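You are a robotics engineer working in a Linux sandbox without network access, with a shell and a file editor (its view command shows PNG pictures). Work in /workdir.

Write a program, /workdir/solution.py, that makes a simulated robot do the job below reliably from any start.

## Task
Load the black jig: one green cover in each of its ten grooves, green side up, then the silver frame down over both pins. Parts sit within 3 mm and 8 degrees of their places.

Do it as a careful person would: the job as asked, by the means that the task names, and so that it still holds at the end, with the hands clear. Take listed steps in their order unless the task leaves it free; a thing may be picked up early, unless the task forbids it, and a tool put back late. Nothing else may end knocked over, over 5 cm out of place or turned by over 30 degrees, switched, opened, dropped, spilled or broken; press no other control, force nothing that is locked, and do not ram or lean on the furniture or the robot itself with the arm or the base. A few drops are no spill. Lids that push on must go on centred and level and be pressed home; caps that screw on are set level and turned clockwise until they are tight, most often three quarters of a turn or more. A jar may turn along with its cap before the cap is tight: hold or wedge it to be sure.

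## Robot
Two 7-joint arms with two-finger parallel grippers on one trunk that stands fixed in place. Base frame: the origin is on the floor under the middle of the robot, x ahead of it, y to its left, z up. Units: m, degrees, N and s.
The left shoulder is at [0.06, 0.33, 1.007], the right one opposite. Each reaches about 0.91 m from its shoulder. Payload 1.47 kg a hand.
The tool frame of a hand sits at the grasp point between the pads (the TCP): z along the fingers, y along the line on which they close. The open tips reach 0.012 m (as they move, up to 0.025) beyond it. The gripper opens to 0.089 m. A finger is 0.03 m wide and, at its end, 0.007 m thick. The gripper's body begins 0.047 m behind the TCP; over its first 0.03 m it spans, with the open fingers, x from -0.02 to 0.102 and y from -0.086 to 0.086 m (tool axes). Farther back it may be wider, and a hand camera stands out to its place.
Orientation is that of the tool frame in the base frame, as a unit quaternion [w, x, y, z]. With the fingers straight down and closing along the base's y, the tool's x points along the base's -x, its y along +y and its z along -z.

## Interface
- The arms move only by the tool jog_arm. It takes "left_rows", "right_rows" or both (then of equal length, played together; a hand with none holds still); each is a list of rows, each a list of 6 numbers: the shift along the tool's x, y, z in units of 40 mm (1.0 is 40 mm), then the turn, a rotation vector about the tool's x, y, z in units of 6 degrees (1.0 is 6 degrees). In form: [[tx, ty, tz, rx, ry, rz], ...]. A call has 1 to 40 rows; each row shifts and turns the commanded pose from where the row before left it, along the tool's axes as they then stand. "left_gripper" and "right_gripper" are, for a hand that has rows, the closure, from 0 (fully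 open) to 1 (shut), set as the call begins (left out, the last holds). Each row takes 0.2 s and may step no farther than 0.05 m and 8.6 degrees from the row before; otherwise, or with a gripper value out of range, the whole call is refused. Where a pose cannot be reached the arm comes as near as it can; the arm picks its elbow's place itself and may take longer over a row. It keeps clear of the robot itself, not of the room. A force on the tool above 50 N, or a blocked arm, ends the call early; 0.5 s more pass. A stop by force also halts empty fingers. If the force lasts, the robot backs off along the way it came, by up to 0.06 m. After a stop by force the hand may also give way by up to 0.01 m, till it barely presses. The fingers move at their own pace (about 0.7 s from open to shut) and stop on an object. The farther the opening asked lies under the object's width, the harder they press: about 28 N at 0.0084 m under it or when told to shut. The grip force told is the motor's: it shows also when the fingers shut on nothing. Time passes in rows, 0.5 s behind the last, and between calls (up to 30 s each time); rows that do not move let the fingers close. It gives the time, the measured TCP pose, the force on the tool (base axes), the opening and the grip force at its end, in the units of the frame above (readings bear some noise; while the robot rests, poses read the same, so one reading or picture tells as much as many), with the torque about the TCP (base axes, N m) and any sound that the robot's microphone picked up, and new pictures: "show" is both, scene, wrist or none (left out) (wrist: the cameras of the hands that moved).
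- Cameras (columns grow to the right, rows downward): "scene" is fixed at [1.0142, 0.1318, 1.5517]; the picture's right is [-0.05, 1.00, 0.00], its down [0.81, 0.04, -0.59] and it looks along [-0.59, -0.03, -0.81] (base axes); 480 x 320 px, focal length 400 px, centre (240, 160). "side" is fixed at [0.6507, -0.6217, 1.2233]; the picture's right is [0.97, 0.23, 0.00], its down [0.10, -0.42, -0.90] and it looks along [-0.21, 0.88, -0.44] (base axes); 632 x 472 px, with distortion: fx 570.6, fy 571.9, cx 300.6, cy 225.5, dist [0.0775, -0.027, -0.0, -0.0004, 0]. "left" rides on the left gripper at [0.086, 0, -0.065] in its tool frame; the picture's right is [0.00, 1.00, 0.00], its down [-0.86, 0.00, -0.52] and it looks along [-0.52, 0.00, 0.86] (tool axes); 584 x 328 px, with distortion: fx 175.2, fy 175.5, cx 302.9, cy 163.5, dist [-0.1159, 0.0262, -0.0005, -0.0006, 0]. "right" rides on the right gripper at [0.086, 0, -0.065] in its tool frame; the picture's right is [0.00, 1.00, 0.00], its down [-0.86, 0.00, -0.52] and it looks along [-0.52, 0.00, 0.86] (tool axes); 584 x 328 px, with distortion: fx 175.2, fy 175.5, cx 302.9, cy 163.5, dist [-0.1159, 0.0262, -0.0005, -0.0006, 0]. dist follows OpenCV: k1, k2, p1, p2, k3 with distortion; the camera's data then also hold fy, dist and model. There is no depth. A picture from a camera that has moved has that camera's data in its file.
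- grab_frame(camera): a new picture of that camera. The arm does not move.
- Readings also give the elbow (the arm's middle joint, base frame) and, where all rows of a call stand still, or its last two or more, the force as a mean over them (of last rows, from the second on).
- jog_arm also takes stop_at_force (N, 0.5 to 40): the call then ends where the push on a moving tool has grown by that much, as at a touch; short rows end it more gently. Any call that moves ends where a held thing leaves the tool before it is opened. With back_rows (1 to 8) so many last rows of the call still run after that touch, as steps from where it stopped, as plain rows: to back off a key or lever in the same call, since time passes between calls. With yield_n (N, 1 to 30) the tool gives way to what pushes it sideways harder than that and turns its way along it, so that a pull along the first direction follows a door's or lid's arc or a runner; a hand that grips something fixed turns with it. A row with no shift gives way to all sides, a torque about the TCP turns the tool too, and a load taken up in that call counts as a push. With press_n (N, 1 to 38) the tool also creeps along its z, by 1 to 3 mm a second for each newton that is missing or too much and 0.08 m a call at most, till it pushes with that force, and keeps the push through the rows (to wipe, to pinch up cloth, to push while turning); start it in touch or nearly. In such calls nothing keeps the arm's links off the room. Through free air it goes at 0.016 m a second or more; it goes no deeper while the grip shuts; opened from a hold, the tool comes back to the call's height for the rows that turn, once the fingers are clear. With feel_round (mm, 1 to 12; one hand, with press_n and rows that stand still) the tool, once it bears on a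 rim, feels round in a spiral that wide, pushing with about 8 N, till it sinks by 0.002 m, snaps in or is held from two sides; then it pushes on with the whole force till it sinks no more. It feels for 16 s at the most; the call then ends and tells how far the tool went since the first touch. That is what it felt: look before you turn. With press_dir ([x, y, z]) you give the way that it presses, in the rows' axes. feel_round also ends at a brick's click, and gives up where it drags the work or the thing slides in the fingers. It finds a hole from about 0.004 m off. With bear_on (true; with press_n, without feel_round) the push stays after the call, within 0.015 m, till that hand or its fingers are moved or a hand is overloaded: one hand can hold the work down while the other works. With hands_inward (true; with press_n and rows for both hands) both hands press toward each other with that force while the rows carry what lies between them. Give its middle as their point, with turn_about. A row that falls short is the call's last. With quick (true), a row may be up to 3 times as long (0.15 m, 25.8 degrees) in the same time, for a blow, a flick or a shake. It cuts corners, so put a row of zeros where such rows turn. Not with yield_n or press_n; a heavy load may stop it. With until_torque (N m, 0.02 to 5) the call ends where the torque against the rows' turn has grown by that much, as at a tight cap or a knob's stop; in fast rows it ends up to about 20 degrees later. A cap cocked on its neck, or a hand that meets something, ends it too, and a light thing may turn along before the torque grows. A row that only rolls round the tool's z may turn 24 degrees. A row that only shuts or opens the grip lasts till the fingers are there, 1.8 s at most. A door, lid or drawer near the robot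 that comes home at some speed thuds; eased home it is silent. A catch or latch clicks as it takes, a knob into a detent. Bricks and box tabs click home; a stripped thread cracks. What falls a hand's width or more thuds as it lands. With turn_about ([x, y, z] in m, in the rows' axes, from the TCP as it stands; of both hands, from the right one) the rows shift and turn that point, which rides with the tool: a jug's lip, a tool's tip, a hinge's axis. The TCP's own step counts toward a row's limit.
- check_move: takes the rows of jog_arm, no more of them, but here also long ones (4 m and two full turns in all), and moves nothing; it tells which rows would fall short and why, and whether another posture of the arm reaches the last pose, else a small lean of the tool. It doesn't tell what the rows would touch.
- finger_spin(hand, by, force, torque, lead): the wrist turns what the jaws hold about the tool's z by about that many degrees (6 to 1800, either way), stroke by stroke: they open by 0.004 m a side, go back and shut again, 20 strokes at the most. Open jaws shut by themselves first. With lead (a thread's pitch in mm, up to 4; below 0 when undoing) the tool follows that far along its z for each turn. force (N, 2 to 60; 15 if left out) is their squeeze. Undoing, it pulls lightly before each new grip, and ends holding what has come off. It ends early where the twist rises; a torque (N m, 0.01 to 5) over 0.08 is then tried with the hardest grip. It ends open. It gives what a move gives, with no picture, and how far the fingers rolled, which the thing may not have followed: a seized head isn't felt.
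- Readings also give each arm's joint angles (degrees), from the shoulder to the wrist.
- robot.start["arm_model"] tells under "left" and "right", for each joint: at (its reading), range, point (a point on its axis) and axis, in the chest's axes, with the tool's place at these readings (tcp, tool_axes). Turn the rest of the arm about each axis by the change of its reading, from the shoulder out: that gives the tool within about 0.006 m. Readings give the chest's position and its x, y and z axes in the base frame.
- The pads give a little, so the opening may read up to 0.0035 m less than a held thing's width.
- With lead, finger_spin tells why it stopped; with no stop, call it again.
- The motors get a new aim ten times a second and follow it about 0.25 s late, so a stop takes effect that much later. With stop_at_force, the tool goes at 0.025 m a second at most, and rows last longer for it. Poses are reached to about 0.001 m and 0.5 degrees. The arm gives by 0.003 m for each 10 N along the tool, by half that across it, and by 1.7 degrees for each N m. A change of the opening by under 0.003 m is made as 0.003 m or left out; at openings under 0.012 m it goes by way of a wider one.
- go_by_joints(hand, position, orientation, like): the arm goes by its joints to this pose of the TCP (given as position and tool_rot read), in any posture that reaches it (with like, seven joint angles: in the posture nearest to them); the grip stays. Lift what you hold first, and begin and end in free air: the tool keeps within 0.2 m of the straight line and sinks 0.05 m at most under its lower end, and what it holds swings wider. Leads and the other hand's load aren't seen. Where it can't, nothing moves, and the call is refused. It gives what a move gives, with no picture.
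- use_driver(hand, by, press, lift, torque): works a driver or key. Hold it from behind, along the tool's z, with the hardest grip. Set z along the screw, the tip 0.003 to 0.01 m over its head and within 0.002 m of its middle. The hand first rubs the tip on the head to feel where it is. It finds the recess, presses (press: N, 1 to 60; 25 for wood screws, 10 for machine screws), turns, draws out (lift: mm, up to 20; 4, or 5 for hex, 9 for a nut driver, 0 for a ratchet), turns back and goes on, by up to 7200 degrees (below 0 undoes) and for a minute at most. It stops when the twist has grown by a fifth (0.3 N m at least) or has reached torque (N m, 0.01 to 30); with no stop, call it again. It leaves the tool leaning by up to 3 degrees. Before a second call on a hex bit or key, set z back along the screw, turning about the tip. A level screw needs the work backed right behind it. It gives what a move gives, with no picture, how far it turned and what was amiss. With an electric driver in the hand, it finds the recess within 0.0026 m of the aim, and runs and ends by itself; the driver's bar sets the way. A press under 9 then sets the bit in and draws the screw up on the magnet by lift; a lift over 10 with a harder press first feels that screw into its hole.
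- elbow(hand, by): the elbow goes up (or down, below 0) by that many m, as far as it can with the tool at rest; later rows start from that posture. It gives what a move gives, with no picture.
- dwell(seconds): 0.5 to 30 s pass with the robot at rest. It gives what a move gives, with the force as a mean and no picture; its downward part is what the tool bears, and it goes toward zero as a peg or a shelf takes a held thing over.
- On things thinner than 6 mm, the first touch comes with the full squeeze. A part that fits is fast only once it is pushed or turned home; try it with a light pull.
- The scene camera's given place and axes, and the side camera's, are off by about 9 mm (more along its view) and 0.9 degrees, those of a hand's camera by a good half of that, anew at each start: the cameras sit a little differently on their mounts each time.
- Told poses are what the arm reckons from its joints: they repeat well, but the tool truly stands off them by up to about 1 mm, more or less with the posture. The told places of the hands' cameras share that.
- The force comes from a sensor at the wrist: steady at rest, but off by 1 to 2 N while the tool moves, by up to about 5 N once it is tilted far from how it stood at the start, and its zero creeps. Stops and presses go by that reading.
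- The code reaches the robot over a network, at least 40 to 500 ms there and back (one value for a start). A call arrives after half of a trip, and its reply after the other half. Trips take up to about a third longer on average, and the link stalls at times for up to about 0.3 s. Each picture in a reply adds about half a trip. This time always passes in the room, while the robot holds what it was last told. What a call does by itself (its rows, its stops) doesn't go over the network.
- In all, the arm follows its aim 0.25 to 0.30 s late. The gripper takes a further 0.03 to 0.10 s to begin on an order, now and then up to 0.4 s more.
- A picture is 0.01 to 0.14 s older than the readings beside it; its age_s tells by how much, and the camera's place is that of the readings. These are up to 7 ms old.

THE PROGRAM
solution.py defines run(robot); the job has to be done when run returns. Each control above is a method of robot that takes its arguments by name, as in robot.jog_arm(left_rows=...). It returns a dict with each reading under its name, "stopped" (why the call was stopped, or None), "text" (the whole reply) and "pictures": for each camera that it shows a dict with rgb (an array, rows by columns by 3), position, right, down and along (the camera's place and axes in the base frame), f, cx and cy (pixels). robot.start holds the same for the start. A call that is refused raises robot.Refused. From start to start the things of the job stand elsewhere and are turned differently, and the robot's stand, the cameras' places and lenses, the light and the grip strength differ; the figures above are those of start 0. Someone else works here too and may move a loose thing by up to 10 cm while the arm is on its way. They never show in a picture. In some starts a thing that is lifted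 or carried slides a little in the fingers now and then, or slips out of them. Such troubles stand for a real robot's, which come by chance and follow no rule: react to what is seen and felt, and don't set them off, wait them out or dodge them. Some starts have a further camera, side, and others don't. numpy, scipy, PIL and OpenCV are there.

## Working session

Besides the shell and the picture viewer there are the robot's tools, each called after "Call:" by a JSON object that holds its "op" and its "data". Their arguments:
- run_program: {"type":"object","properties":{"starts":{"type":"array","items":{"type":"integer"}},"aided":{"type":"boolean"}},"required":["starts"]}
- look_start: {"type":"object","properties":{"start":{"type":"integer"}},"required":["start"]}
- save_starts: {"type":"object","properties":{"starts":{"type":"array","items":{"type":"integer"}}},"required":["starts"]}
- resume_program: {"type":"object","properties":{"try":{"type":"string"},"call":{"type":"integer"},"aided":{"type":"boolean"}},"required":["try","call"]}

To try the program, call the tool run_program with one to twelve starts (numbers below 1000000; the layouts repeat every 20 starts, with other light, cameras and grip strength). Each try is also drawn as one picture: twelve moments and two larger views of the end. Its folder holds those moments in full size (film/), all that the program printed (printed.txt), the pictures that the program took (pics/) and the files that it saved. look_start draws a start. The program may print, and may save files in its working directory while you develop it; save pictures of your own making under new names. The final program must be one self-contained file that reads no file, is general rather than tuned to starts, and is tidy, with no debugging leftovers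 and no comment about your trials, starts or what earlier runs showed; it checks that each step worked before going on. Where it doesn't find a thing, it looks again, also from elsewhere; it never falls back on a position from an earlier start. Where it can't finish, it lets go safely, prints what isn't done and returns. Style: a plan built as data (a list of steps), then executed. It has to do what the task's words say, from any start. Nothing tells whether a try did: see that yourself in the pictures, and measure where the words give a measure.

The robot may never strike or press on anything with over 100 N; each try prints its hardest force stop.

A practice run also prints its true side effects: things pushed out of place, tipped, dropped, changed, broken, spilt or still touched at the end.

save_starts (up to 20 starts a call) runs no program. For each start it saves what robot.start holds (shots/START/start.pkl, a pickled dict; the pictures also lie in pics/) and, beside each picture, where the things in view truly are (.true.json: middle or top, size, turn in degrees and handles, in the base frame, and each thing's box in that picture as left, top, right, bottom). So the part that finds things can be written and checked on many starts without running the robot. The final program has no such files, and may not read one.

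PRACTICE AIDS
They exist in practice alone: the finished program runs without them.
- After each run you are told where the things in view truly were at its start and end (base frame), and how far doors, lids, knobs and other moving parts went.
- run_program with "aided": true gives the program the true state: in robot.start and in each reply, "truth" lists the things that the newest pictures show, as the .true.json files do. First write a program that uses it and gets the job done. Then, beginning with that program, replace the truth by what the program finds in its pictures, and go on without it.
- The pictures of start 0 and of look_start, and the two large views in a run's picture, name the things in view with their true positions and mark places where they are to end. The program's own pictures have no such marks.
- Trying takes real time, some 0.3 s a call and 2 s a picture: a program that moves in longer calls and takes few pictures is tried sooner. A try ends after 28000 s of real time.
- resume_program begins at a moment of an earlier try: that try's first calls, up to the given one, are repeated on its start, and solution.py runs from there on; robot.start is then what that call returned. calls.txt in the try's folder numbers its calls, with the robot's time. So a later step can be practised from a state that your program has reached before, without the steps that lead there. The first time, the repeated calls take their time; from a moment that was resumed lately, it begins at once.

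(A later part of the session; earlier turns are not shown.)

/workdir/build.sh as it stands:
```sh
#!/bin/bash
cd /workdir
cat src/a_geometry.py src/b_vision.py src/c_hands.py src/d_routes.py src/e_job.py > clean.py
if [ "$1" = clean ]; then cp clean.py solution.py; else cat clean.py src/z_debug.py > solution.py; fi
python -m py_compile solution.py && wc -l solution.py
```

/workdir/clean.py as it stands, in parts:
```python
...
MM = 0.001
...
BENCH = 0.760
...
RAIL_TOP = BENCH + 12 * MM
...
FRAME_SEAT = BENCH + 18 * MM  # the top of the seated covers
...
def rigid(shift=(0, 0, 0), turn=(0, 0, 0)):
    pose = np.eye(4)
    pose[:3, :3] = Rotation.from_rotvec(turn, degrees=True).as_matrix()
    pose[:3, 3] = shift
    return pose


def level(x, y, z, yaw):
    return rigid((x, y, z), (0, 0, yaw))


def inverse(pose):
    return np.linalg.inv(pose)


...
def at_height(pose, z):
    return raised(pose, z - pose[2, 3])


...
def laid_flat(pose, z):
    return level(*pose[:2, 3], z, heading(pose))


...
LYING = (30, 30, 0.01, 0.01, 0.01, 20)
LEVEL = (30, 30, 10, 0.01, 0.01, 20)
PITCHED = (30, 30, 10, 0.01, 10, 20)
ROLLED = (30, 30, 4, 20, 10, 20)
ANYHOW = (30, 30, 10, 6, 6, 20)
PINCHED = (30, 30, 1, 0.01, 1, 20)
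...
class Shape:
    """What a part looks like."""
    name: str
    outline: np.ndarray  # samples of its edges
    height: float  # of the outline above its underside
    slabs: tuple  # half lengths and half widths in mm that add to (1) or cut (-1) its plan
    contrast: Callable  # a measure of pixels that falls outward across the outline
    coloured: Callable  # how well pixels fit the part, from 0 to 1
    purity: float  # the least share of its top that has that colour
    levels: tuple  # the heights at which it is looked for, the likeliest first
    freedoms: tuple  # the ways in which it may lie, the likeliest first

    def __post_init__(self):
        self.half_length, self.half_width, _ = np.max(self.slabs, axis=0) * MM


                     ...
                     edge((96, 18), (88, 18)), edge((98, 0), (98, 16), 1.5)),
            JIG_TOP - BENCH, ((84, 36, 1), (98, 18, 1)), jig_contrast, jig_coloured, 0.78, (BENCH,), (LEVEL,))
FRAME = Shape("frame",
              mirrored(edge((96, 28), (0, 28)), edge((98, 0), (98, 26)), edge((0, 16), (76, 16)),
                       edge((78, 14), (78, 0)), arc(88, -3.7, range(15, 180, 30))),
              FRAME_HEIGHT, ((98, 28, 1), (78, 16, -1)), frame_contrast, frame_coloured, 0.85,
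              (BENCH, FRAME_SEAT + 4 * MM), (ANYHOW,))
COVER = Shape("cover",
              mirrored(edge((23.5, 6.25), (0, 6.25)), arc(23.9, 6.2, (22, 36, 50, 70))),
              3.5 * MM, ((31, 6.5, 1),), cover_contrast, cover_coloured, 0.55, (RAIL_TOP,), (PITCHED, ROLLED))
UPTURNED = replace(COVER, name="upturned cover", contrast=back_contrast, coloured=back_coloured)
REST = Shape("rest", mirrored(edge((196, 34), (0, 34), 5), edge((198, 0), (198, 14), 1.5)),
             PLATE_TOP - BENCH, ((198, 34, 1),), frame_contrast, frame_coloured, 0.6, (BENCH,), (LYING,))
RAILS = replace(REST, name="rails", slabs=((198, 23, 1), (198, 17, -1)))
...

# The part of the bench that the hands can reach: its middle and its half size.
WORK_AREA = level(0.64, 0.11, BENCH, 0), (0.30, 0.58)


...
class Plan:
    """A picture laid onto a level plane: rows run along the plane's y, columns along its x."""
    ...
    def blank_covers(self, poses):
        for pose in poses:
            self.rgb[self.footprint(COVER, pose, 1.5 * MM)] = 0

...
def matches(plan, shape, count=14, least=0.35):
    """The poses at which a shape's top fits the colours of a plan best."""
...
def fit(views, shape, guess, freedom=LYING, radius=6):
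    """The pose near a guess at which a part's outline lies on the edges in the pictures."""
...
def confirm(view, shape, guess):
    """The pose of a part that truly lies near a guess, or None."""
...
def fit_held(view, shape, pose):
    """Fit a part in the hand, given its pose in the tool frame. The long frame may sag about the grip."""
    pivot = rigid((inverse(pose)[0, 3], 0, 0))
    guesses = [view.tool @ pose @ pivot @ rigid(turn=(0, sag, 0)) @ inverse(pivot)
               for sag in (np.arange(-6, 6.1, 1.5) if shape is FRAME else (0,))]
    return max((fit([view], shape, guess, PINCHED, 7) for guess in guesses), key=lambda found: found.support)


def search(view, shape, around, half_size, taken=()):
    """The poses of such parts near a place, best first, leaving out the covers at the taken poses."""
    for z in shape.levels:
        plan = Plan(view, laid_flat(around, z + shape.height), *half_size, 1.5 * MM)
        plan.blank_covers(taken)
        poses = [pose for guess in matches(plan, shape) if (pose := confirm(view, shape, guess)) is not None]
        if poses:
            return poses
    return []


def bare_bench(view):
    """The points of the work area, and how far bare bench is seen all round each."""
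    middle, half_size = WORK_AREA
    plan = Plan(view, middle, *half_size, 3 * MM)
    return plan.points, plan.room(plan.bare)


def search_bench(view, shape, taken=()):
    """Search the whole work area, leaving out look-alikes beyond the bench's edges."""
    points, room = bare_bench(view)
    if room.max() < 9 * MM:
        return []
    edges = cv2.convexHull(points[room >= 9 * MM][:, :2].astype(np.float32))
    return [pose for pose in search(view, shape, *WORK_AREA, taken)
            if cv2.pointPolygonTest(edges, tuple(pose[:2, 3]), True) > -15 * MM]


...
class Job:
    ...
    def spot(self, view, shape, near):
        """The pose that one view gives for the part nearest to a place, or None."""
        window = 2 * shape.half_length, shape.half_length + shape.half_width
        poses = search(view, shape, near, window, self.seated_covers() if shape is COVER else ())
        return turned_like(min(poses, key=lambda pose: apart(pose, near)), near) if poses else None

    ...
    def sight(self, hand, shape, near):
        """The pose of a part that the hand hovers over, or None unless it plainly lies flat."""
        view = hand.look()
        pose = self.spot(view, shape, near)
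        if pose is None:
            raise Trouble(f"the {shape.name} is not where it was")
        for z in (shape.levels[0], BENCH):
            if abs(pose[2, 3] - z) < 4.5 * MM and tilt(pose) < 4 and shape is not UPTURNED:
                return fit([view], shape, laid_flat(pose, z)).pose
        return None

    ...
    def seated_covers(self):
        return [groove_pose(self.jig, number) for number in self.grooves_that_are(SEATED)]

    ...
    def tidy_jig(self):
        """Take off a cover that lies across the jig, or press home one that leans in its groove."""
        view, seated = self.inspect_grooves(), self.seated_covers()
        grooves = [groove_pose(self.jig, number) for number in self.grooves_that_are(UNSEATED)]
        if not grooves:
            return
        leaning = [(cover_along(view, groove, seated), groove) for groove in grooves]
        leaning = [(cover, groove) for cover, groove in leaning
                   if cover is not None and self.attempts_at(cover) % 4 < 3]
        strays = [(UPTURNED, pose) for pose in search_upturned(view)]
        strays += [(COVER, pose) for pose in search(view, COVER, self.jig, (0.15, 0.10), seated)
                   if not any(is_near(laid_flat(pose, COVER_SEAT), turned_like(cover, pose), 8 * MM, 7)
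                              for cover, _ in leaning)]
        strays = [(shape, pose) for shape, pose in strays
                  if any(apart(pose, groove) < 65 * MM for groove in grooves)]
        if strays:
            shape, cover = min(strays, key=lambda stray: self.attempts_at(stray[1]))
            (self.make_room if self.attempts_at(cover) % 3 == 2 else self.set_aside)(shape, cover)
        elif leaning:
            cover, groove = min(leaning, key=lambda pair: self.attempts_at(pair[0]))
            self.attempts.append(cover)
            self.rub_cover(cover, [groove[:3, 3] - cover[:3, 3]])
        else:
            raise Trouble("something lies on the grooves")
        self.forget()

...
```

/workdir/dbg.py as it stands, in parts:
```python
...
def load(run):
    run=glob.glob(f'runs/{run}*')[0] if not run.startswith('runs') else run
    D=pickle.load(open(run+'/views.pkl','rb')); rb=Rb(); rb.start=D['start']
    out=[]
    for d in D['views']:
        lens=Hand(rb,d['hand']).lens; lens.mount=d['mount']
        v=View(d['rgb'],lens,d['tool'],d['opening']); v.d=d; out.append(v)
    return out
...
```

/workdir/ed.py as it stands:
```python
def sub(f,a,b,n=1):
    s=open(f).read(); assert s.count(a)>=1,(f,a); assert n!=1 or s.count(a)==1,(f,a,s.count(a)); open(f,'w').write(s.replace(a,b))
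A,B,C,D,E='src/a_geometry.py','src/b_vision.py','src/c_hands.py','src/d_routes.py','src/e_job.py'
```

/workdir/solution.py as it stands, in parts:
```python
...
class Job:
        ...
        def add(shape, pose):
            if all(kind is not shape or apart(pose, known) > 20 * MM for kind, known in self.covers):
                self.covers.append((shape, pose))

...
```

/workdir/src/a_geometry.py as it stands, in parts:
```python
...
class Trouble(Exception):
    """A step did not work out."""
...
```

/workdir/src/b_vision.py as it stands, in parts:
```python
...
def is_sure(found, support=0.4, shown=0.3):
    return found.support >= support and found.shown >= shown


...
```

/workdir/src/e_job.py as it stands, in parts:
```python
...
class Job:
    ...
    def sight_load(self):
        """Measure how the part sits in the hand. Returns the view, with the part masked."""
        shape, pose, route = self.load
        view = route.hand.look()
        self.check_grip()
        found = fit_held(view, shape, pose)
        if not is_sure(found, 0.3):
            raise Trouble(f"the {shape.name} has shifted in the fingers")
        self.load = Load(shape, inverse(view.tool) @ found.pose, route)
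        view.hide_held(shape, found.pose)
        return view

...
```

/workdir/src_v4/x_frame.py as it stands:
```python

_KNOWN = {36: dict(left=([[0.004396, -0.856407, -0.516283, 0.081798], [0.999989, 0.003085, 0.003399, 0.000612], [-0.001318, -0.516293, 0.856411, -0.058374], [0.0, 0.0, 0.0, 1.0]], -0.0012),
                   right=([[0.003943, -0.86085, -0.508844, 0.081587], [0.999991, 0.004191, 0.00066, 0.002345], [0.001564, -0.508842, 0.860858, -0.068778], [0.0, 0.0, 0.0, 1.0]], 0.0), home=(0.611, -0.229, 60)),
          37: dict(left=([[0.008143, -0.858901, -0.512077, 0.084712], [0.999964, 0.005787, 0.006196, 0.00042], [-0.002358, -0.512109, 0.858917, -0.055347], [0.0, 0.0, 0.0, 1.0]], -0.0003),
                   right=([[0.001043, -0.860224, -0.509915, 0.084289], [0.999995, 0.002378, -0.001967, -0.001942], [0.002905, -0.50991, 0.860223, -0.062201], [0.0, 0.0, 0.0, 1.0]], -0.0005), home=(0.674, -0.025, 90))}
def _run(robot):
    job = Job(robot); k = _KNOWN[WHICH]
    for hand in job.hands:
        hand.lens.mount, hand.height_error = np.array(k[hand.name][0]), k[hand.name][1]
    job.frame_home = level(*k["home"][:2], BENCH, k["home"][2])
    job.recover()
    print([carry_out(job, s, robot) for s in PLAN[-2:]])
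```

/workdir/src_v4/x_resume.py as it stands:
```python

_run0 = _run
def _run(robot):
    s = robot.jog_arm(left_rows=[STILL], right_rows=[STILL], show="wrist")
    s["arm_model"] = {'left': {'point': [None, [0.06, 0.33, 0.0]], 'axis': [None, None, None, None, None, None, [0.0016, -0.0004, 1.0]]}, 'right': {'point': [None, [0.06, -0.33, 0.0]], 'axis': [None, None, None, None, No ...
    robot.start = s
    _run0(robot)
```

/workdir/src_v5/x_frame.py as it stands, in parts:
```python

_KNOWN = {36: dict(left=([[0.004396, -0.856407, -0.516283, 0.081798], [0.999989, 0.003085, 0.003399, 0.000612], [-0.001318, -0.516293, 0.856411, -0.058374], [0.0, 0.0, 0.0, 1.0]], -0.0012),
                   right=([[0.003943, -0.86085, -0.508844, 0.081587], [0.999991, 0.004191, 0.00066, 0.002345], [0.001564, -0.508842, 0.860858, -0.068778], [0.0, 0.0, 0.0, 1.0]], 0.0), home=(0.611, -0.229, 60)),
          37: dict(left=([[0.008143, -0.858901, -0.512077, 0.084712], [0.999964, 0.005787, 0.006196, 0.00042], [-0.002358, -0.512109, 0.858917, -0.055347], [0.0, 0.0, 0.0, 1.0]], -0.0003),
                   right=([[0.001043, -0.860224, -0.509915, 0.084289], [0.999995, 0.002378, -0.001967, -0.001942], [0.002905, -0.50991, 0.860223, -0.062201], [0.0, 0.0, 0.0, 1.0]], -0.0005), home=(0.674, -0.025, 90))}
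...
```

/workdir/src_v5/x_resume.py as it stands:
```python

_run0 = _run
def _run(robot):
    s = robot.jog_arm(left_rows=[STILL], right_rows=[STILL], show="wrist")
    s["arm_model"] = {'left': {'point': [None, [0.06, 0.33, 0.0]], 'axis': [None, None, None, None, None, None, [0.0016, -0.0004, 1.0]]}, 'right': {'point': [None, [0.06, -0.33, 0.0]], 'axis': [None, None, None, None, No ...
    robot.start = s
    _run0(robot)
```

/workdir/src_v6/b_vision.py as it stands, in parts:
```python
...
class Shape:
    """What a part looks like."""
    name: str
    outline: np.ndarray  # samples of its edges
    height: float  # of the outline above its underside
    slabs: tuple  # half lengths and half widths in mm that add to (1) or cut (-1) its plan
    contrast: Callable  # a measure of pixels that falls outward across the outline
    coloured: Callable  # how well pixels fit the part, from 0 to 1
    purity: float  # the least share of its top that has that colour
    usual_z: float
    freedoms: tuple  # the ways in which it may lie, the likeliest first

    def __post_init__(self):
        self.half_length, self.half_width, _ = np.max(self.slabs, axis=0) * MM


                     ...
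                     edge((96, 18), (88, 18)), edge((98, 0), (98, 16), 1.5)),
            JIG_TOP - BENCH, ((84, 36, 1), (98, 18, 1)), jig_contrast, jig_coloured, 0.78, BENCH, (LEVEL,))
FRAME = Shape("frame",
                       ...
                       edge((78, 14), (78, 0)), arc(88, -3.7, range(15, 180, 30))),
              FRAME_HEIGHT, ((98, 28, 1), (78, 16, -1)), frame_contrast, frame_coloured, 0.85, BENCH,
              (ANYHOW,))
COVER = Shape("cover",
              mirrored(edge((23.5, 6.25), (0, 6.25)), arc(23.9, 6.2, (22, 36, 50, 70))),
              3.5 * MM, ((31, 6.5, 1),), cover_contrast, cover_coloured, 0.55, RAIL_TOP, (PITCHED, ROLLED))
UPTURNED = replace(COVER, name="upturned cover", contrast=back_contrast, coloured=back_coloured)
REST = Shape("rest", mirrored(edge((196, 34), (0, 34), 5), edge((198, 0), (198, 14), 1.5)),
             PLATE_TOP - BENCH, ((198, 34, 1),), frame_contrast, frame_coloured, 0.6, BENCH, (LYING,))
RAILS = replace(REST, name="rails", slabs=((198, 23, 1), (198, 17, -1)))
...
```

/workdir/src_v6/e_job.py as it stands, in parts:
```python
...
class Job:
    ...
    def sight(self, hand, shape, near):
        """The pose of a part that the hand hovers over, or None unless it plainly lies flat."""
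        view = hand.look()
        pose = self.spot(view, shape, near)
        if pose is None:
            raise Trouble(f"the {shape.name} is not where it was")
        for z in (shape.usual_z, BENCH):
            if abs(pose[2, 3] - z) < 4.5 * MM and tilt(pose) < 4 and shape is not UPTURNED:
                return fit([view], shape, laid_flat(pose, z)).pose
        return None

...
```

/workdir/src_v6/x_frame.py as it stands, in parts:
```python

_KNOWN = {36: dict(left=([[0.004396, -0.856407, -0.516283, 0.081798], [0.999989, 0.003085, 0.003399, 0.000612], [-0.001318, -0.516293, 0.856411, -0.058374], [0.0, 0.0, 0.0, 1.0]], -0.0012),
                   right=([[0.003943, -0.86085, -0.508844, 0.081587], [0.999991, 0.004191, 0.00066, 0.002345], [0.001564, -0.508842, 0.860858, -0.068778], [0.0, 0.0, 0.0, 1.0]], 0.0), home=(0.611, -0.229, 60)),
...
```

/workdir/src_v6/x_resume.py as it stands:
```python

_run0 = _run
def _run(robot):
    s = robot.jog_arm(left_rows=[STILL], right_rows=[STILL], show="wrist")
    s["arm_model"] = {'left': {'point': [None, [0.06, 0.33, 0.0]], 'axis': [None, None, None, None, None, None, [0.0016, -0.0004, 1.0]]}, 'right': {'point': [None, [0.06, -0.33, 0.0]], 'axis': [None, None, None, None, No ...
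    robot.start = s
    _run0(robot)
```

```bash
cd /workdir; cat > t47.py <<'EOF'
from ed import *
sub(B, "    levels: tuple  # the heights at which it is looked for, the likeliest first\n", "    usual_z: float\n")
sub(B, "0.78, (BENCH,), (LEVEL,))", "0.78, BENCH, (LEVEL,))")
sub(B, '''frame_contrast, frame_coloured, 0.85,
              (BENCH, FRAME_SEAT + 4 * MM), (ANYHOW,))''', '''frame_contrast, frame_coloured, 0.85, BENCH,
              (ANYHOW,))''')
sub(B, "0.55, (RAIL_TOP,), (PITCHED, ROLLED))", "0.55, RAIL_TOP, (PITCHED, ROLLED))")
sub(B, "0.6, (BENCH,), (LYING,))", "0.6, BENCH, (LYING,))")
sub(E, "for z in (shape.levels[0], BENCH):", "for z in (shape.usual_z, BENCH):")
sub(B, '''    """The poses of such parts near a place, best first, leaving out the covers at the taken poses."""
    for z in shape.levels:
        plan = Plan(view, laid_flat(around, z + shape.height), *half_size, 1.5 * MM)
        plan.blank_covers(taken)
        poses = [pose for guess in matches(plan, shape) if (pose := confirm(view, shape, guess)) is not None]
        if poses:
            return poses
    return []
''', '''    """Such parts near a place and its height, best first, leaving out the covers at the taken poses."""
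    plan = Plan(view, laid_flat(around, around[2, 3] + shape.height), *half_size, 1.5 * MM)
    plan.blank_covers(taken)
    return [pose for guess in matches(plan, shape) if (pose := confirm(view, shape, guess)) is not None]
''')
sub(B, '''    return [pose for pose in search(view, shape, *WORK_AREA, taken)
''', '''    return [pose for pose in search(view, shape, at_height(WORK_MIDDLE, shape.usual_z), WORK_HALF_SIZE, taken)
''')
sub(B, '''# The part of the bench that the hands can reach: its middle and its half size.
WORK_AREA = level(0.64, 0.11, BENCH, 0), (0.30, 0.58)
''', '''# The part of the bench that the hands can reach.
WORK_MIDDLE, WORK_HALF_SIZE = level(0.64, 0.11, BENCH, 0), (0.30, 0.58)
''')
sub(B, '''    middle, half_size = WORK_AREA
    plan = Plan(view, middle, *half_size, 3 * MM)
''', '''    plan = Plan(view, WORK_MIDDLE, *WORK_HALF_SIZE, 3 * MM)
''')
sub(E, '''        poses = search(view, shape, near, window, self.seated_covers() if shape is COVER else ())
''', '''        taken = self.seated_covers() if shape is COVER else ()
        poses = (search(view, shape, at_height(near, shape.usual_z), window, taken)
                 or search(view, shape, near, window, taken))
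''')
sub(E, "search(view, COVER, self.jig, (0.15, 0.10), seated)", "search(view, COVER, at_height(self.jig, RAIL_TOP), (0.15, 0.10), seated)")
sub(E, '''        strays += [(COVER, pose) for pose in search(view, COVER, at_height(self.jig, RAIL_TOP), (0.15, 0.10), seated)
''', '''        strays += [(COVER, pose)
                   for pose in search(view, COVER, at_height(self.jig, COVER.usual_z), (0.15, 0.10), seated)
''')
sub(B, '''    """Fit a part in the hand, given its pose in the tool frame. The long frame may sag about the grip."""
    pivot = rigid((inverse(pose)[0, 3], 0, 0))
    guesses = [view.tool @ pose @ pivot @ rigid(turn=(0, sag, 0)) @ inverse(pivot)
               for sag in (np.arange(-6, 6.1, 1.5) if shape is FRAME else (0,))]
    return max((fit([view], shape, guess, PINCHED, 7) for guess in guesses), key=lambda found: found.support)
''', '''    """Fit a part in the hand, given its pose in the tool frame. The frame may have slid or sagged there."""
    pivot = rigid((inverse(pose)[0, 3], 0, 0))
    changes = itertools.product((0, 4 * MM, -4 * MM), range(-6, 7, 2)) if shape is FRAME else [(0, 0)]
    guesses = [view.tool @ rigid((slide, 0, 0)) @ pose @ pivot @ rigid(turn=(0, sag, 0)) @ inverse(pivot)
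               for slide, sag in changes]
    return max((fit([view], shape, guess, PINCHED, 7) for guess in guesses), key=lambda found: found.support)
''')
EOF
python3 t47.py; ./build.sh; awk 'length>110 {print FILENAME": "FNR": "$0}' clean.py; grep -n "WORK_AREA\|search(" clean.py; time python3 t46.py | cut -c1-150 | awk 'NR<=4 || NR%4==1'; grep -h "fit sight_load frame" runs/0[23]*/debug.txt | grep -o " s0\.[0-9]*" | sort | uniq -c | awk '{printf "%s:%s ",$2,$1}'
```

```text
1644 solution.py
550:def search(view, shape, around, half_size, taken=()):
569:    return [pose for pose in search(view, shape, at_height(WORK_MIDDLE, shape.usual_z), WORK_HALF_SIZE, taken)
1086:        poses = (search(view, shape, at_height(near, shape.usual_z), window, taken)
1087:                 or search(view, shape, near, window, taken))
1368:                   for pose in search(view, COVER, at_height(self.jig, COVER.usual_z), (0.15, 0.10), seated)
old [0.6743, 0.1784, 0.8016] yaw -89.1 pitch -3.0 roll -0.0 0.68 | new [0.6742, 0.1784, 0.8013] yaw -89.1 pitch -3.0 roll -0.0 0.76
old [0.6747, 0.178, 0.8029] yaw -88.7 pitch -1.7 roll -0.0 0.31 | new [0.6743, 0.1783, 0.8015] yaw -89.1 pitch -3.2 roll 0.0 0.76
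old [0.6826, 0.1771, 0.806] yaw -94.3 pitch -0.8 roll -0.1 0.1 | new [0.6742, 0.1783, 0.8013] yaw -89.1 pitch -3.1 roll 0.0 0.74
old [0.6751, 0.1778, 0.805] yaw -88.4 pitch -0.2 roll -0.0 0.35 | new [0.6742, 0.1783, 0.8013] yaw -89.1 pitch -3.1 roll 0.0 0.79
028_start49 old s0.72 tilt 0.2 new s0.74 tilt 0.1 [ 0.  -0.  -0.1 -0.  -0.1 -0. ]
028_start53 old s0.28 tilt 1.5 new s0.77 tilt 4.0 [-0.2 -1.4 -4.8  0.1  2.5 -0.7]
028_start57 old s0.89 tilt 0.1 new s0.89 tilt 0.2 [ 0.  -0.  -0.   0.   0.1 -0. ]
029_start62 old s0.82 tilt 0.1 new s0.84 tilt 0.2 [ 0.   0.   0.  -0.   0.1 -0. ]
029_start66 old s0.60 tilt 0.8 new s0.72 tilt 0.8 [ 0.  -0.  -0.1  0.  -0.1  0. ]
029_start70 old s0.81 tilt 0.2 new s0.81 tilt 0.1 [-0.1 -0.   0.1  0.  -0.1  0. ]
031_start22 old s0.77 tilt 2.9 new s0.78 tilt 2.6 [-0.   0.   0.  -0.   0.2 -0. ]
032_start37 old s0.80 tilt 0.8 new s0.86 tilt 0.8 [ 0.   0.   0.  -0.   0.1 -0. ]
s0.22:1 s0.64:2 s0.66:2 s0.68:2 s0.71:4 s0.72:2 s0.73:4 s0.74:3 s0.75:1 s0.76:1 s0.77:1 s0.78:1 s0.79:1 s0.80:6 s0.81:7 s0.82:1 s0.83:3 s0.84:8 s0.85:6 s0.86:3 s0.87:5 s0.88:8 s0.91:1 s0.92:1 
real	1m11.756s
user	1m4.614s
sys	0m5.760s
```

```bash
cd /workdir; python3 - <<'EOF'
from ed import *
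sub(E, "        if not is_sure(found, 0.3):\n            raise Trouble(f\"the {shape.name} has shifted", "        if not is_sure(found, 0.45 if shape is FRAME else 0.3):\n            raise Trouble(f\"the {shape.name} has shifted")
EOF
./build.sh
```

```text
1644 solution.py
```

Call:
{"op": "run_program", "data": {"starts": [74,81], "aided": true}}

```text
start 74: the program ran to its end; ended at 656 s after 324 calls; force stops 0; side effects: none; picture: runs/034_start74/film.png
truly, at the start (base frame, m): black grooved jig middle [0.75, 0.18, 0.777], turned -90.0 degrees; green cover middle [0.604, 0.304, 0.774], turned 0.0 degrees; green cover middle [0.602, 0.265, 0.774], turned 2.0 degrees; green cover middle [0.602, 0.224, 0.774], turned 3.0 degrees; green cover middle [0.603, 0.183, 0.774], turned 0.0 degrees; green cover middle [0.602, 0.143, 0.774], turned -2.0 degrees; green cover middle [0.604, 0.103, 0.774], turned 0.0 degrees; green cover middle [0.603, 0.063, 0.774], turned 3.0 degrees; green cover middle [0.603, 0.024, 0.774], turned 0.0 degrees; green cover middle [0.603, -0.016, 0.774], turned -2.0 degrees; green cover middle [0.604, -0.057, 0.774], turned -2.0 degrees; hold-down frame middle [0.773, -0.082, 0.764], turned -90.0 degrees; ribbed cover rest middle [0.603, 0.124, 0.766], turned -90.0 degrees
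truly, at the end (base frame, m): black grooved jig middle [0.75, 0.18, 0.777], turned -90.0 degrees; green cover middle [0.749, 0.247, 0.776], turned 0.0 degrees; green cover middle [0.75, 0.232, 0.776], turned 0.0 degrees; green cover middle [0.749, 0.217, 0.776], turned 0.0 degrees; green cover middle [0.75, 0.202, 0.776], turned 0.0 degrees; green cover middle [0.75, 0.188, 0.776], turned 0.0 degrees; green cover middle [0.75, 0.173, 0.776], turned 0.0 degrees; green cover middle [0.75, 0.158, 0.776], turned 0.0 degrees; green cover middle [0.75, 0.143, 0.776], turned 0.0 degrees; green cover middle [0.75, 0.128, 0.776], turned -1.0 degrees; green cover middle [0.75, 0.114, 0.776], turned 0.0 degrees; hold-down frame middle [0.75, 0.18, 0.782], turned -90.0 degrees
truly, parts that move: roller wheel turns from 0 (shut) to 360 (open) degrees: 0.4 at the start, 0.4 to 0.4 on the way, 0.4 at the end; press ram slides from 0 (shut) to 28 (open) mm: 0 at the start, 0 to 0 on the way, 0 at the end; clear key slides from 0 (shut) to 2 (open) mm: -0 at the start, -0 to -0 on the way, -0 at the end; plus-one key slides from 0 (shut) to 2 (open) mm: -0 at the start, -0 to -0 on the way, -0 at the end
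Done: ten covers are seated and the frame is down over both pins.

start 81: the program ran to its end; ended at 780 s after 341 calls; force stops 0; side effects: none; picture: runs/034_start81/film.png
truly, at the start (base frame, m): black grooved jig middle [0.62, 0.224, 0.777], turned 177.0 degrees; green cover middle [0.59, 0.139, 0.774], turned -3.0 degrees; green cover middle [0.586, 0.099, 0.774], turned -1.0 degrees; green cover middle [0.584, 0.059, 0.774], turned -1.0 degrees; green cover middle [0.582, 0.018, 0.774], turned -3.0 degrees; green cover middle [0.579, -0.022, 0.774], turned -6.0 degrees; green cover middle [0.578, -0.062, 0.774], turned -3.0 degrees; green cover middle [0.575, -0.102, 0.774], turned -1.0 degrees; green cover middle [0.573, -0.141, 0.774], turned -4.0 degrees; green cover middle [0.571, -0.181, 0.774], turned -5.0 degrees; green cover middle [0.569, -0.222, 0.774], turned -6.0 degrees; hold-down frame middle [0.722, -0.165, 0.764], turned -63.0 degrees; ribbed cover rest middle [0.579, -0.041, 0.766], turned -94.0 degrees
truly, at the end (base frame, m): black grooved jig middle [0.62, 0.224, 0.777], turned 177.0 degrees; green cover middle [0.687, 0.218, 0.776], turned -94.0 degrees; green cover middle [0.672, 0.222, 0.776], turned -94.0 degrees; green cover middle [0.657, 0.22, 0.776], turned -93.0 degrees; green cover middle [0.642, 0.223, 0.776], turned -93.0 degrees; green cover middle [0.628, 0.223, 0.776], turned -93.0 degrees; green cover middle [0.613, 0.225, 0.776], turned -93.0 degrees; green cover middle [0.554, 0.226, 0.776], turned -93.0 degrees; green cover middle [0.598, 0.225, 0.776], turned -93.0 degrees; green cover middle [0.583, 0.226, 0.776], turned -93.0 degrees; green cover middle [0.569, 0.229, 0.776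], turned 87.0 degrees; hold-down frame middle [0.621, 0.225, 0.782], turned -3.0 degrees
truly, parts that move: roller wheel turns from 0 (shut) to 360 (open) degrees: 0.4 at the start, 0.4 to 0.4 on the way, 0.4 at the end; press ram slides from 0 (shut) to 28 (open) mm: 0 at the start, 0 to 0 on the way, 0 at the end; press lever turns from 0 (shut) to 80 (open) degrees: -0 at the start, -0 to -0 on the way, -0 at the end; clear key slides from 0 (shut) to 2 (open) mm: -0 at the start, -0 to -0 on the way, -0 at the end; top small drawer unit drawer slides from 0 (shut) to 315 (open) mm: 0 at the start, 0 to 0 on the way, 0 at the end
seat cover 7: the left hand did not get where it was sent
Done: ten covers are seated and the frame is down over both pins.
```

```bash
cd /workdir; for r in 034_start74 034_start81; do echo == $r; grep -n "frame\|TROUBLE\|STOP\|MOVED\|TRI" runs/$r/debug.txt | grep -v "fit sight \|look " | cut -c1-200 | tail -22; done; grep -B8 -A3 "TROUBLE" runs/034_start81/debug.txt | cut -c1-220; python3 - <<'EOF'
import pickle,numpy as np
D=pickle.load(open('/workdir/runs/034_start74/views.pkl','rb'))
for h in ('left','right'):
    v=[d for d in D['views'] if d['hand']==h][-1]; print(h,np.round(v['mount'],6).tolist())
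EOF
```

```text
== 034_start74
2:[35s c8] STOP right [0.6935, -0.1736, 0.788] tip 0.76 [0.6, -0.5, -0.1] 0.0136 stopped in row 12 (right hand): the force on the tool changed by as much as was asked; the commanded pose now lies on t
10:[66s c24] TRI frame 6 [4.82, -4.49, -0.76] [-0.06, 0.08, -0.51] misfit 0.26 [0.7725, -0.0821, 0.76] 89.5 tilt 0.0 err [-0.5, -0.1, 0.0] -0.5 tilt 0
12:[97s c31] STOP left [0.6799, 0.2956, 0.7879] tip 0.7599 [-0.8, -0.3, 0.3] 0.0136 stopped in row 13 (left hand): the force on the tool changed by as much as was asked; the commanded pose now lies on
20:[128s c47] TRI jig 6 [3.18, -2.43, 6.83] [0.11, -0.03, 0.26] misfit 0.31 [0.7499, 0.1794, 0.76] 90.1 tilt 0.0 err [-0.1, -0.6, 0.0] 0.1 tilt 0
147:[589s c293] DO pick frame  [0.773, -0.081, 0.76] 
151:[614s c304]    fit sight_load frame v 64 [0.6809, 0.1788, 0.8145] -89.9 tilt 0.3 moved [0.08, -0.75, -1.32, -0.0, -0.27, 0.1] s0.78 v0.80 err [-0.1, -0.2, -0.5] 0.1 tilt 0
154:[618s c306]    fit sight_load frame v 65 [0.7497, 0.1798, 0.817] -89.9 tilt 0.2 moved [0.06, 0.01, 0.21, -0.0, 0.19, -0.04] s0.87 v0.78 err [-0.3, -0.2, -0.0] 0.1 tilt 0
155:[628s c312] STOP left [0.7458, 0.2671, 0.8236] tip 0.7941 [-2.3, -0.7, -1.9] 0.02 stopped in row 10 (left hand): the force on the tool changed by as much as was asked; the commanded pose now lies 
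157:[631s c314]    fit sight_load frame v 66 [0.7514, 0.1788, 0.8011] -90.0 tilt 0.2 moved [-0.12, 0.06, 0.26, 0.0, 0.21, -0.1] s0.86 v0.74 err [0.4, -0.2, 0.1] -0.0 tilt 0
159:[650s c322]    fit frame_is_seated frame v 67 [0.7495, 0.1793, 0.7775] 90.0 tilt 0.3 moved [0.21, 1.49, -0.47, -0.34, 0.03, -0.07] s0.85 v1.00 err [-0.5, -0.7, -0.5] -0.0 tilt 0
== 034_start81
2:[35s c8] STOP right [0.6681, -0.2117, 0.7869] tip 0.7589 [-0.3, -0.1, 0.9] 0.0136 stopped in row 14 (right hand): the force on the tool changed by as much as was asked; the commanded pose now lies o
10:[67s c24] TRI frame 6 [-2.62, 2.16, 11.41] [-0.53, 0.37, 0.37] misfit 0.32 [0.7212, -0.1638, 0.76] 116.4 tilt 0.0 err [-0.8, 1.2, 0.0] -0.6 tilt 0
12:[96s c31] STOP left [0.62, 0.3097, 0.7879] tip 0.7599 [-0.1, -0.1, 0.8] 0.0136 stopped in row 11 (left hand): the force on the tool changed by as much as was asked; the commanded pose now lies on t
20:[128s c47] TRI jig 6 [0.26, -1.84, -0.57] [-0.09, -0.05, -0.32] misfit 0.44 [0.6198, 0.2239, 0.76] 176.4 tilt 0.0 err [-0.2, -0.1, 0.0] -0.6 tilt 0
94:[435s c198] TROUBLE the left hand did not get where it was sent
152:[660s c296] STOP left [0.5846, 0.2225, 0.8054] tip 0.7781 [0.4, 0.3, 1.1] 0.0 stopped in row 11 (left hand): the force on the tool changed by as much as was asked; the commanded pose now lies on t
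158:[713s c312] DO pick frame  [0.721, -0.164, 0.76] 
162:[743s c326]    fit sight_load frame v 68 [0.6148, 0.1535, 0.8176] -3.6 tilt 0.2 moved [-0.33, 0.0, 0.33, 0.0, -0.05, 0.01] s0.75 v0.69 err [-0.2, 0.5, 1.6] -0.6 tilt 0
165:[747s c328]    fit sight_load frame v 69 [0.6191, 0.2254, 0.817] -3.3 tilt 0.2 moved [-0.05, -0.01, -0.05, -0.0, -0.01, 0.01] s0.79 v0.70 err [-0.9, -0.6, 2.0] -0.3 tilt 1
167:[774s c338]    fit frame_is_seated frame v 70 [0.6207, 0.2252, 0.7763] 176.2 tilt 0.3 moved [-1.36, -1.27, -1.74, -0.28, 0.05, -0.36] s0.71 v1.00 err [-0.3, 0.2, -1.7] -0.8 tilt 0
[411s c185]    fit sight_load cover v 41 [0.6177, 0.2948, 0.8038] -94.1 tilt 0.2 moved [0.27, 0.09, -0.27, 0.0, -0.26, -0.57] s0.67 v0.55 err [0.7, 0.8, -0.2] -0.1 tilt 1
[411s c185]    fit follow_jig jig v 41 [0.6198, 0.2248, 0.76] 176.4 tilt 0.0 moved [0.21, -0.04, -0.0, -0.0, -0.0, -0.06] s0.73 v1.00 err [-0.2, 0.8, -0.0] -0.6 tilt 0
[417s c188] look 42 left sight_load [0.612, 0.222, 0.808] yaw -93 lean 12 w 0.0132 F 16.8 [128.0, -72.0, -99.0, 102.0, -65.0, 70.0, -49.0] elbow [0.27, 0.52, 1.09]
[417s c188]    fit sight_load cover v 42 [0.6129, 0.2254, 0.7809] -93.5 tilt 0.4 moved [0.0, 0.21, -0.2, -0.0, -0.26, 0.19] s0.58 v0.60 err [0.9, 0.4, -0.1] -0.5 tilt 1
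[417s c188]    fit jig_stays jig v 42 [0.6197, 0.2243, 0.76] 176.4 tilt 0.0 moved [0.1, 0.48, -0.0, -0.0, 0.0, 0.02] s0.54 v0.61 err [-0.3, 0.3, -0.0] -0.6 tilt 0
[426s c194] look 43 left load_groove [0.612, 0.222, 0.833] yaw -93 lean 11 w 0.0176 F 0.0 [128.0, -70.0, -97.0, 102.0, -63.0, 72.0, -49.0] elbow [0.27, 0.52, 1.1]
[426s c194]    groove [0.612, 0.225] seated err [-0.6, 0.2, -0.0] -0.6 tilt 0
[426s c194] DO pick cover  [0.575, -0.101, 0.772] 
[435s c198] TROUBLE the left hand did not get where it was sent
[435s c198] RECOVER
[450s c203] look 44 right look_at [0.538, -0.099, 0.95] yaw -0 lean 24 w 0.0884 F 0.1 [-64.0, -12.0, 90.0, 128.0, 1.0, 31.0, 29.0] elbow [0.08, -0.25, 1.29]
[464s c207] look 45 left look_at [0.623, 0.278, 0.824] yaw -93 lean 18 w 0.0884 F 0.0 [35.0, 38.0, -43.0, 100.0, 49.0, 63.0, -124.0] elbow [0.25, 0.24, 1.22]
left [[-0.004199, -0.856407, -0.516284, 0.089078], [0.999989, -0.004734, -0.000282, -0.001727], [-0.002202, -0.516279, 0.856418, -0.05667], [0.0, 0.0, 0.0, 1.0]]
right [[0.000693, -0.855128, -0.518417, 0.0843], [1.0, 0.000497, 0.000517, -0.0002], [-0.000184, -0.518417, 0.855128, -0.0654], [0.0, 0.0, 0.0, 1.0]]
```

```bash
cd /workdir; python3 - <<'EOF'
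s=open('src/x_frame.py').read()
s=s.replace("_KNOWN = {", """_KNOWN = {74: dict(left=([[-0.004199, -0.856407, -0.516284, 0.089078], [0.999989, -0.004734, -0.000282, -0.001727], [-0.002202, -0.516279, 0.856418, -0.05667], [0.0, 0.0, 0.0, 1.0]], -0.0001),
  right=([[0.000693, -0.855128, -0.518417, 0.0843], [1.0, 0.000497, 0.000517, -0.0002], [-0.000184, -0.518417, 0.855128, -0.0654], [0.0, 0.0, 0.0, 1.0]], 0.0), home=(0.773, -0.081, 90)),
  """,1)
open('src/x_frame.py','w').write(s)
EOF
./build.sh; (echo "WHICH = 74"; cat src/x_frame.py src/x_resume.py) >> solution.py; python -m py_compile solution.py
```

```text
1644 solution.py
```

Call:
{"op": "resume_program", "data": {"try": "033_start74", "call": 349, "aided": true}}

```text
start 74: the program ran to its end; ended at 905 s after 76 calls; force stops 0; side effects: none; picture: runs/035_start74/film.png
truly, at the start (base frame, m): black grooved jig middle [0.75, 0.18, 0.777], turned -90.0 degrees; green cover middle [0.604, 0.304, 0.774], turned 0.0 degrees; green cover middle [0.602, 0.265, 0.774], turned 2.0 degrees; green cover middle [0.602, 0.224, 0.774], turned 3.0 degrees; green cover middle [0.603, 0.183, 0.774], turned 0.0 degrees; green cover middle [0.602, 0.143, 0.774], turned -2.0 degrees; green cover middle [0.604, 0.103, 0.774], turned 0.0 degrees; green cover middle [0.603, 0.063, 0.774], turned 3.0 degrees; green cover middle [0.603, 0.024, 0.774], turned 0.0 degrees; green cover middle [0.603, -0.016, 0.774], turned -2.0 degrees; green cover middle [0.604, -0.057, 0.774], turned -2.0 degrees; hold-down frame middle [0.773, -0.082, 0.764], turned -90.0 degrees; ribbed cover rest middle [0.603, 0.124, 0.766], turned -90.0 degrees
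truly, at the end (base frame, m): black grooved jig middle [0.755, 0.179, 0.777], turned -88.0 degrees; green cover middle [0.753, 0.246, 0.776], turned 2.0 degrees; green cover middle [0.753, 0.231, 0.776], turned 2.0 degrees; green cover middle [0.752, 0.216, 0.776], turned 2.0 degrees; green cover middle [0.754, 0.202, 0.776], turned 2.0 degrees; green cover middle [0.753, 0.187, 0.776], turned 3.0 degrees; green cover middle [0.755, 0.172, 0.776], turned 2.0 degrees; green cover middle [0.755, 0.157, 0.776], turned 2.0 degrees; green cover middle [0.755, 0.142, 0.776], turned 2.0 degrees; green cover middle [0.756, 0.127, 0.776], turned 2.0 degrees; green cover middle [0.757, 0.113, 0.776], turned 3.0 degrees; hold-down frame middle [0.755, 0.179, 0.782], turned -88.0 degrees
truly, parts that move: roller wheel turns from 0 (shut) to 360 (open) degrees: 0.4 at the start, 0.4 to 0.4 on the way, 0.4 at the end; press ram slides from 0 (shut) to 28 (open) mm: 0 at the start, 0 to 0 on the way, 0 at the end; clear key slides from 0 (shut) to 2 (open) mm: -0 at the start, -0 to -0 on the way, -0 at the end; plus-one key slides from 0 (shut) to 2 (open) mm: -0 at the start, -0 to -0 on the way, -0 at the end
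[True, True]
```

```bash
cd /workdir; grep "DO \|TROUBLE\|STOP\|MOVED\|TRI\|sight_load\|is_seated" runs/035_start74/debug.txt | cut -c1-170; ./build.sh clean; awk 'length>110 {print FILENAME": "FNR}' solution.py; python3 - <<'EOF'
import ast,re
src=open('solution.py').read()
tree=ast.parse(src)
names=set()
for n in ast.walk(tree):
    if isinstance(n,(ast.FunctionDef,ast.ClassDef)): names.add(n.name)
for n in tree.body:
    if isinstance(n,ast.Assign):
        for t in n.targets:
            for x in ast.walk(t):
                if isinstance(x,ast.Name): names.add(x.id)
for nm in sorted(names):
    if len(re.findall(r'\b'+re.escape(nm)+r'\b',src))<2: print("unused",nm)
print([l for l in src.split('\n') if re.search(r'open\(|truth|pickle|start \d|debug|WHICH|INJECT',l)])
EOF
tail -12 solution.py; md5sum solution.py; cp -r src src_v7; cp solution.py sol_v7_clean.py
```

```text
[717s c1] DO frame_has_landed
[722s c3] DO examine frame [0.75, 0.174, 0.781]
[742s c10] TRI frame 3 [-0.0, -0.0, -0.0] [-0.0, -0.0, 0.0] misfit 0.26 [0.7512, 0.1784, 0.7846] 90.2 tilt 6.0 err [0.2, -0.6, 8.6] 0.2 tilt 6
[749s c12]    fit frame_is_seated frame v 4 [0.7513, 0.1779, 0.7849] 90.3 tilt 5.8 moved [-0.47, -0.04, 0.28, -0.72, -0.22, 0.01] s0.76 v1.00 err [0.3, -1.1, 8.9] 0.3 til
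[749s c12] DO pick frame  [0.751, 0.178, 0.785] 
[755s c15] DO examine frame [0.751, 0.178, 0.785]
[773s c22] TRI frame 3 [-0.0, -0.0, -0.0] [-0.0, -0.0, 0.0] misfit 0.19 [0.7514, 0.1783, 0.7848] -89.8 tilt 5.9 err [0.4, -0.7, 8.8] 0.2 tilt 6
[796s c32] DO carry_to [0.773, -0.081, 0.76]
[800s c33] DO put_down
[806s c34] MOVED hold-down frame [0.0, 0.0, -56.0, 0.0]
[808s c35] MOVED hold-down frame [0.0, 0.0, -2.0, 0.0]
[843s c47] DO pick frame  [0.769, -0.087, 0.76] 
[874s c61] look 13 left sight_load [0.675, 0.263, 0.848] yaw 2 lean 28 w 0.02 F 27.3 [-7.0, 25.0, 12.0, 117.0, -33.0, 13.0, 36.0] elbow [0.23, 0.34, 1.25]
[874s c61]    fit sight_load frame v 13 [0.6841, 0.175, 0.8158] -87.5 tilt 0.2 moved [0.03, -0.17, -1.22, 0.0, 0.0, 0.24] s0.84 v0.80 err [0.1, 0.0, -0.2] 0.5 tilt 0
[878s c63] look 14 left sight_load [0.746, 0.267, 0.848] yaw 2 lean 28 w 0.02 F 28.2 [-7.0, 36.0, 14.0, 99.0, -30.0, 20.0, 31.0] elbow [0.27, 0.34, 1.22]
[878s c63]    fit sight_load frame v 14 [0.755, 0.1793, 0.8167] -87.4 tilt 0.4 moved [-0.11, 0.12, 0.41, 0.0, 0.17, -0.03] s0.84 v0.78 err [-0.0, 0.3, -0.3] -0.4 tilt 1
[899s c73]    fit frame_is_seated frame v 15 [0.7552, 0.1784, 0.7774] 92.6 tilt 0.5 moved [-0.21, 0.13, -0.64, -0.51, 0.09, 0.19] s0.74 v1.00 err [0.2, -0.6, -0.6] 0.6 ti
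1561 solution.py
unused __post_init__
[]
            print(f"{step.what}: {trouble}")
    return False


def run(robot):
    job = Job(robot)
    for number, step in enumerate(PLAN):
        if not carry_out(job, step, robot):
            carry_out(job, GIVING_UP, robot)
            print("Not done: " + "; ".join(step.what for step in PLAN[number:]))
            return
    print("Done: ten covers are seated and the frame is down over both pins.")
b0ddd037bf8bffbca6d3127e93aad6ca  solution.py
```

```bash
cd /workdir; md5sum solution.py sol_v7_clean.py
```

```text
b0ddd037bf8bffbca6d3127e93aad6ca  solution.py
b0ddd037bf8bffbca6d3127e93aad6ca  sol_v7_clean.py
```

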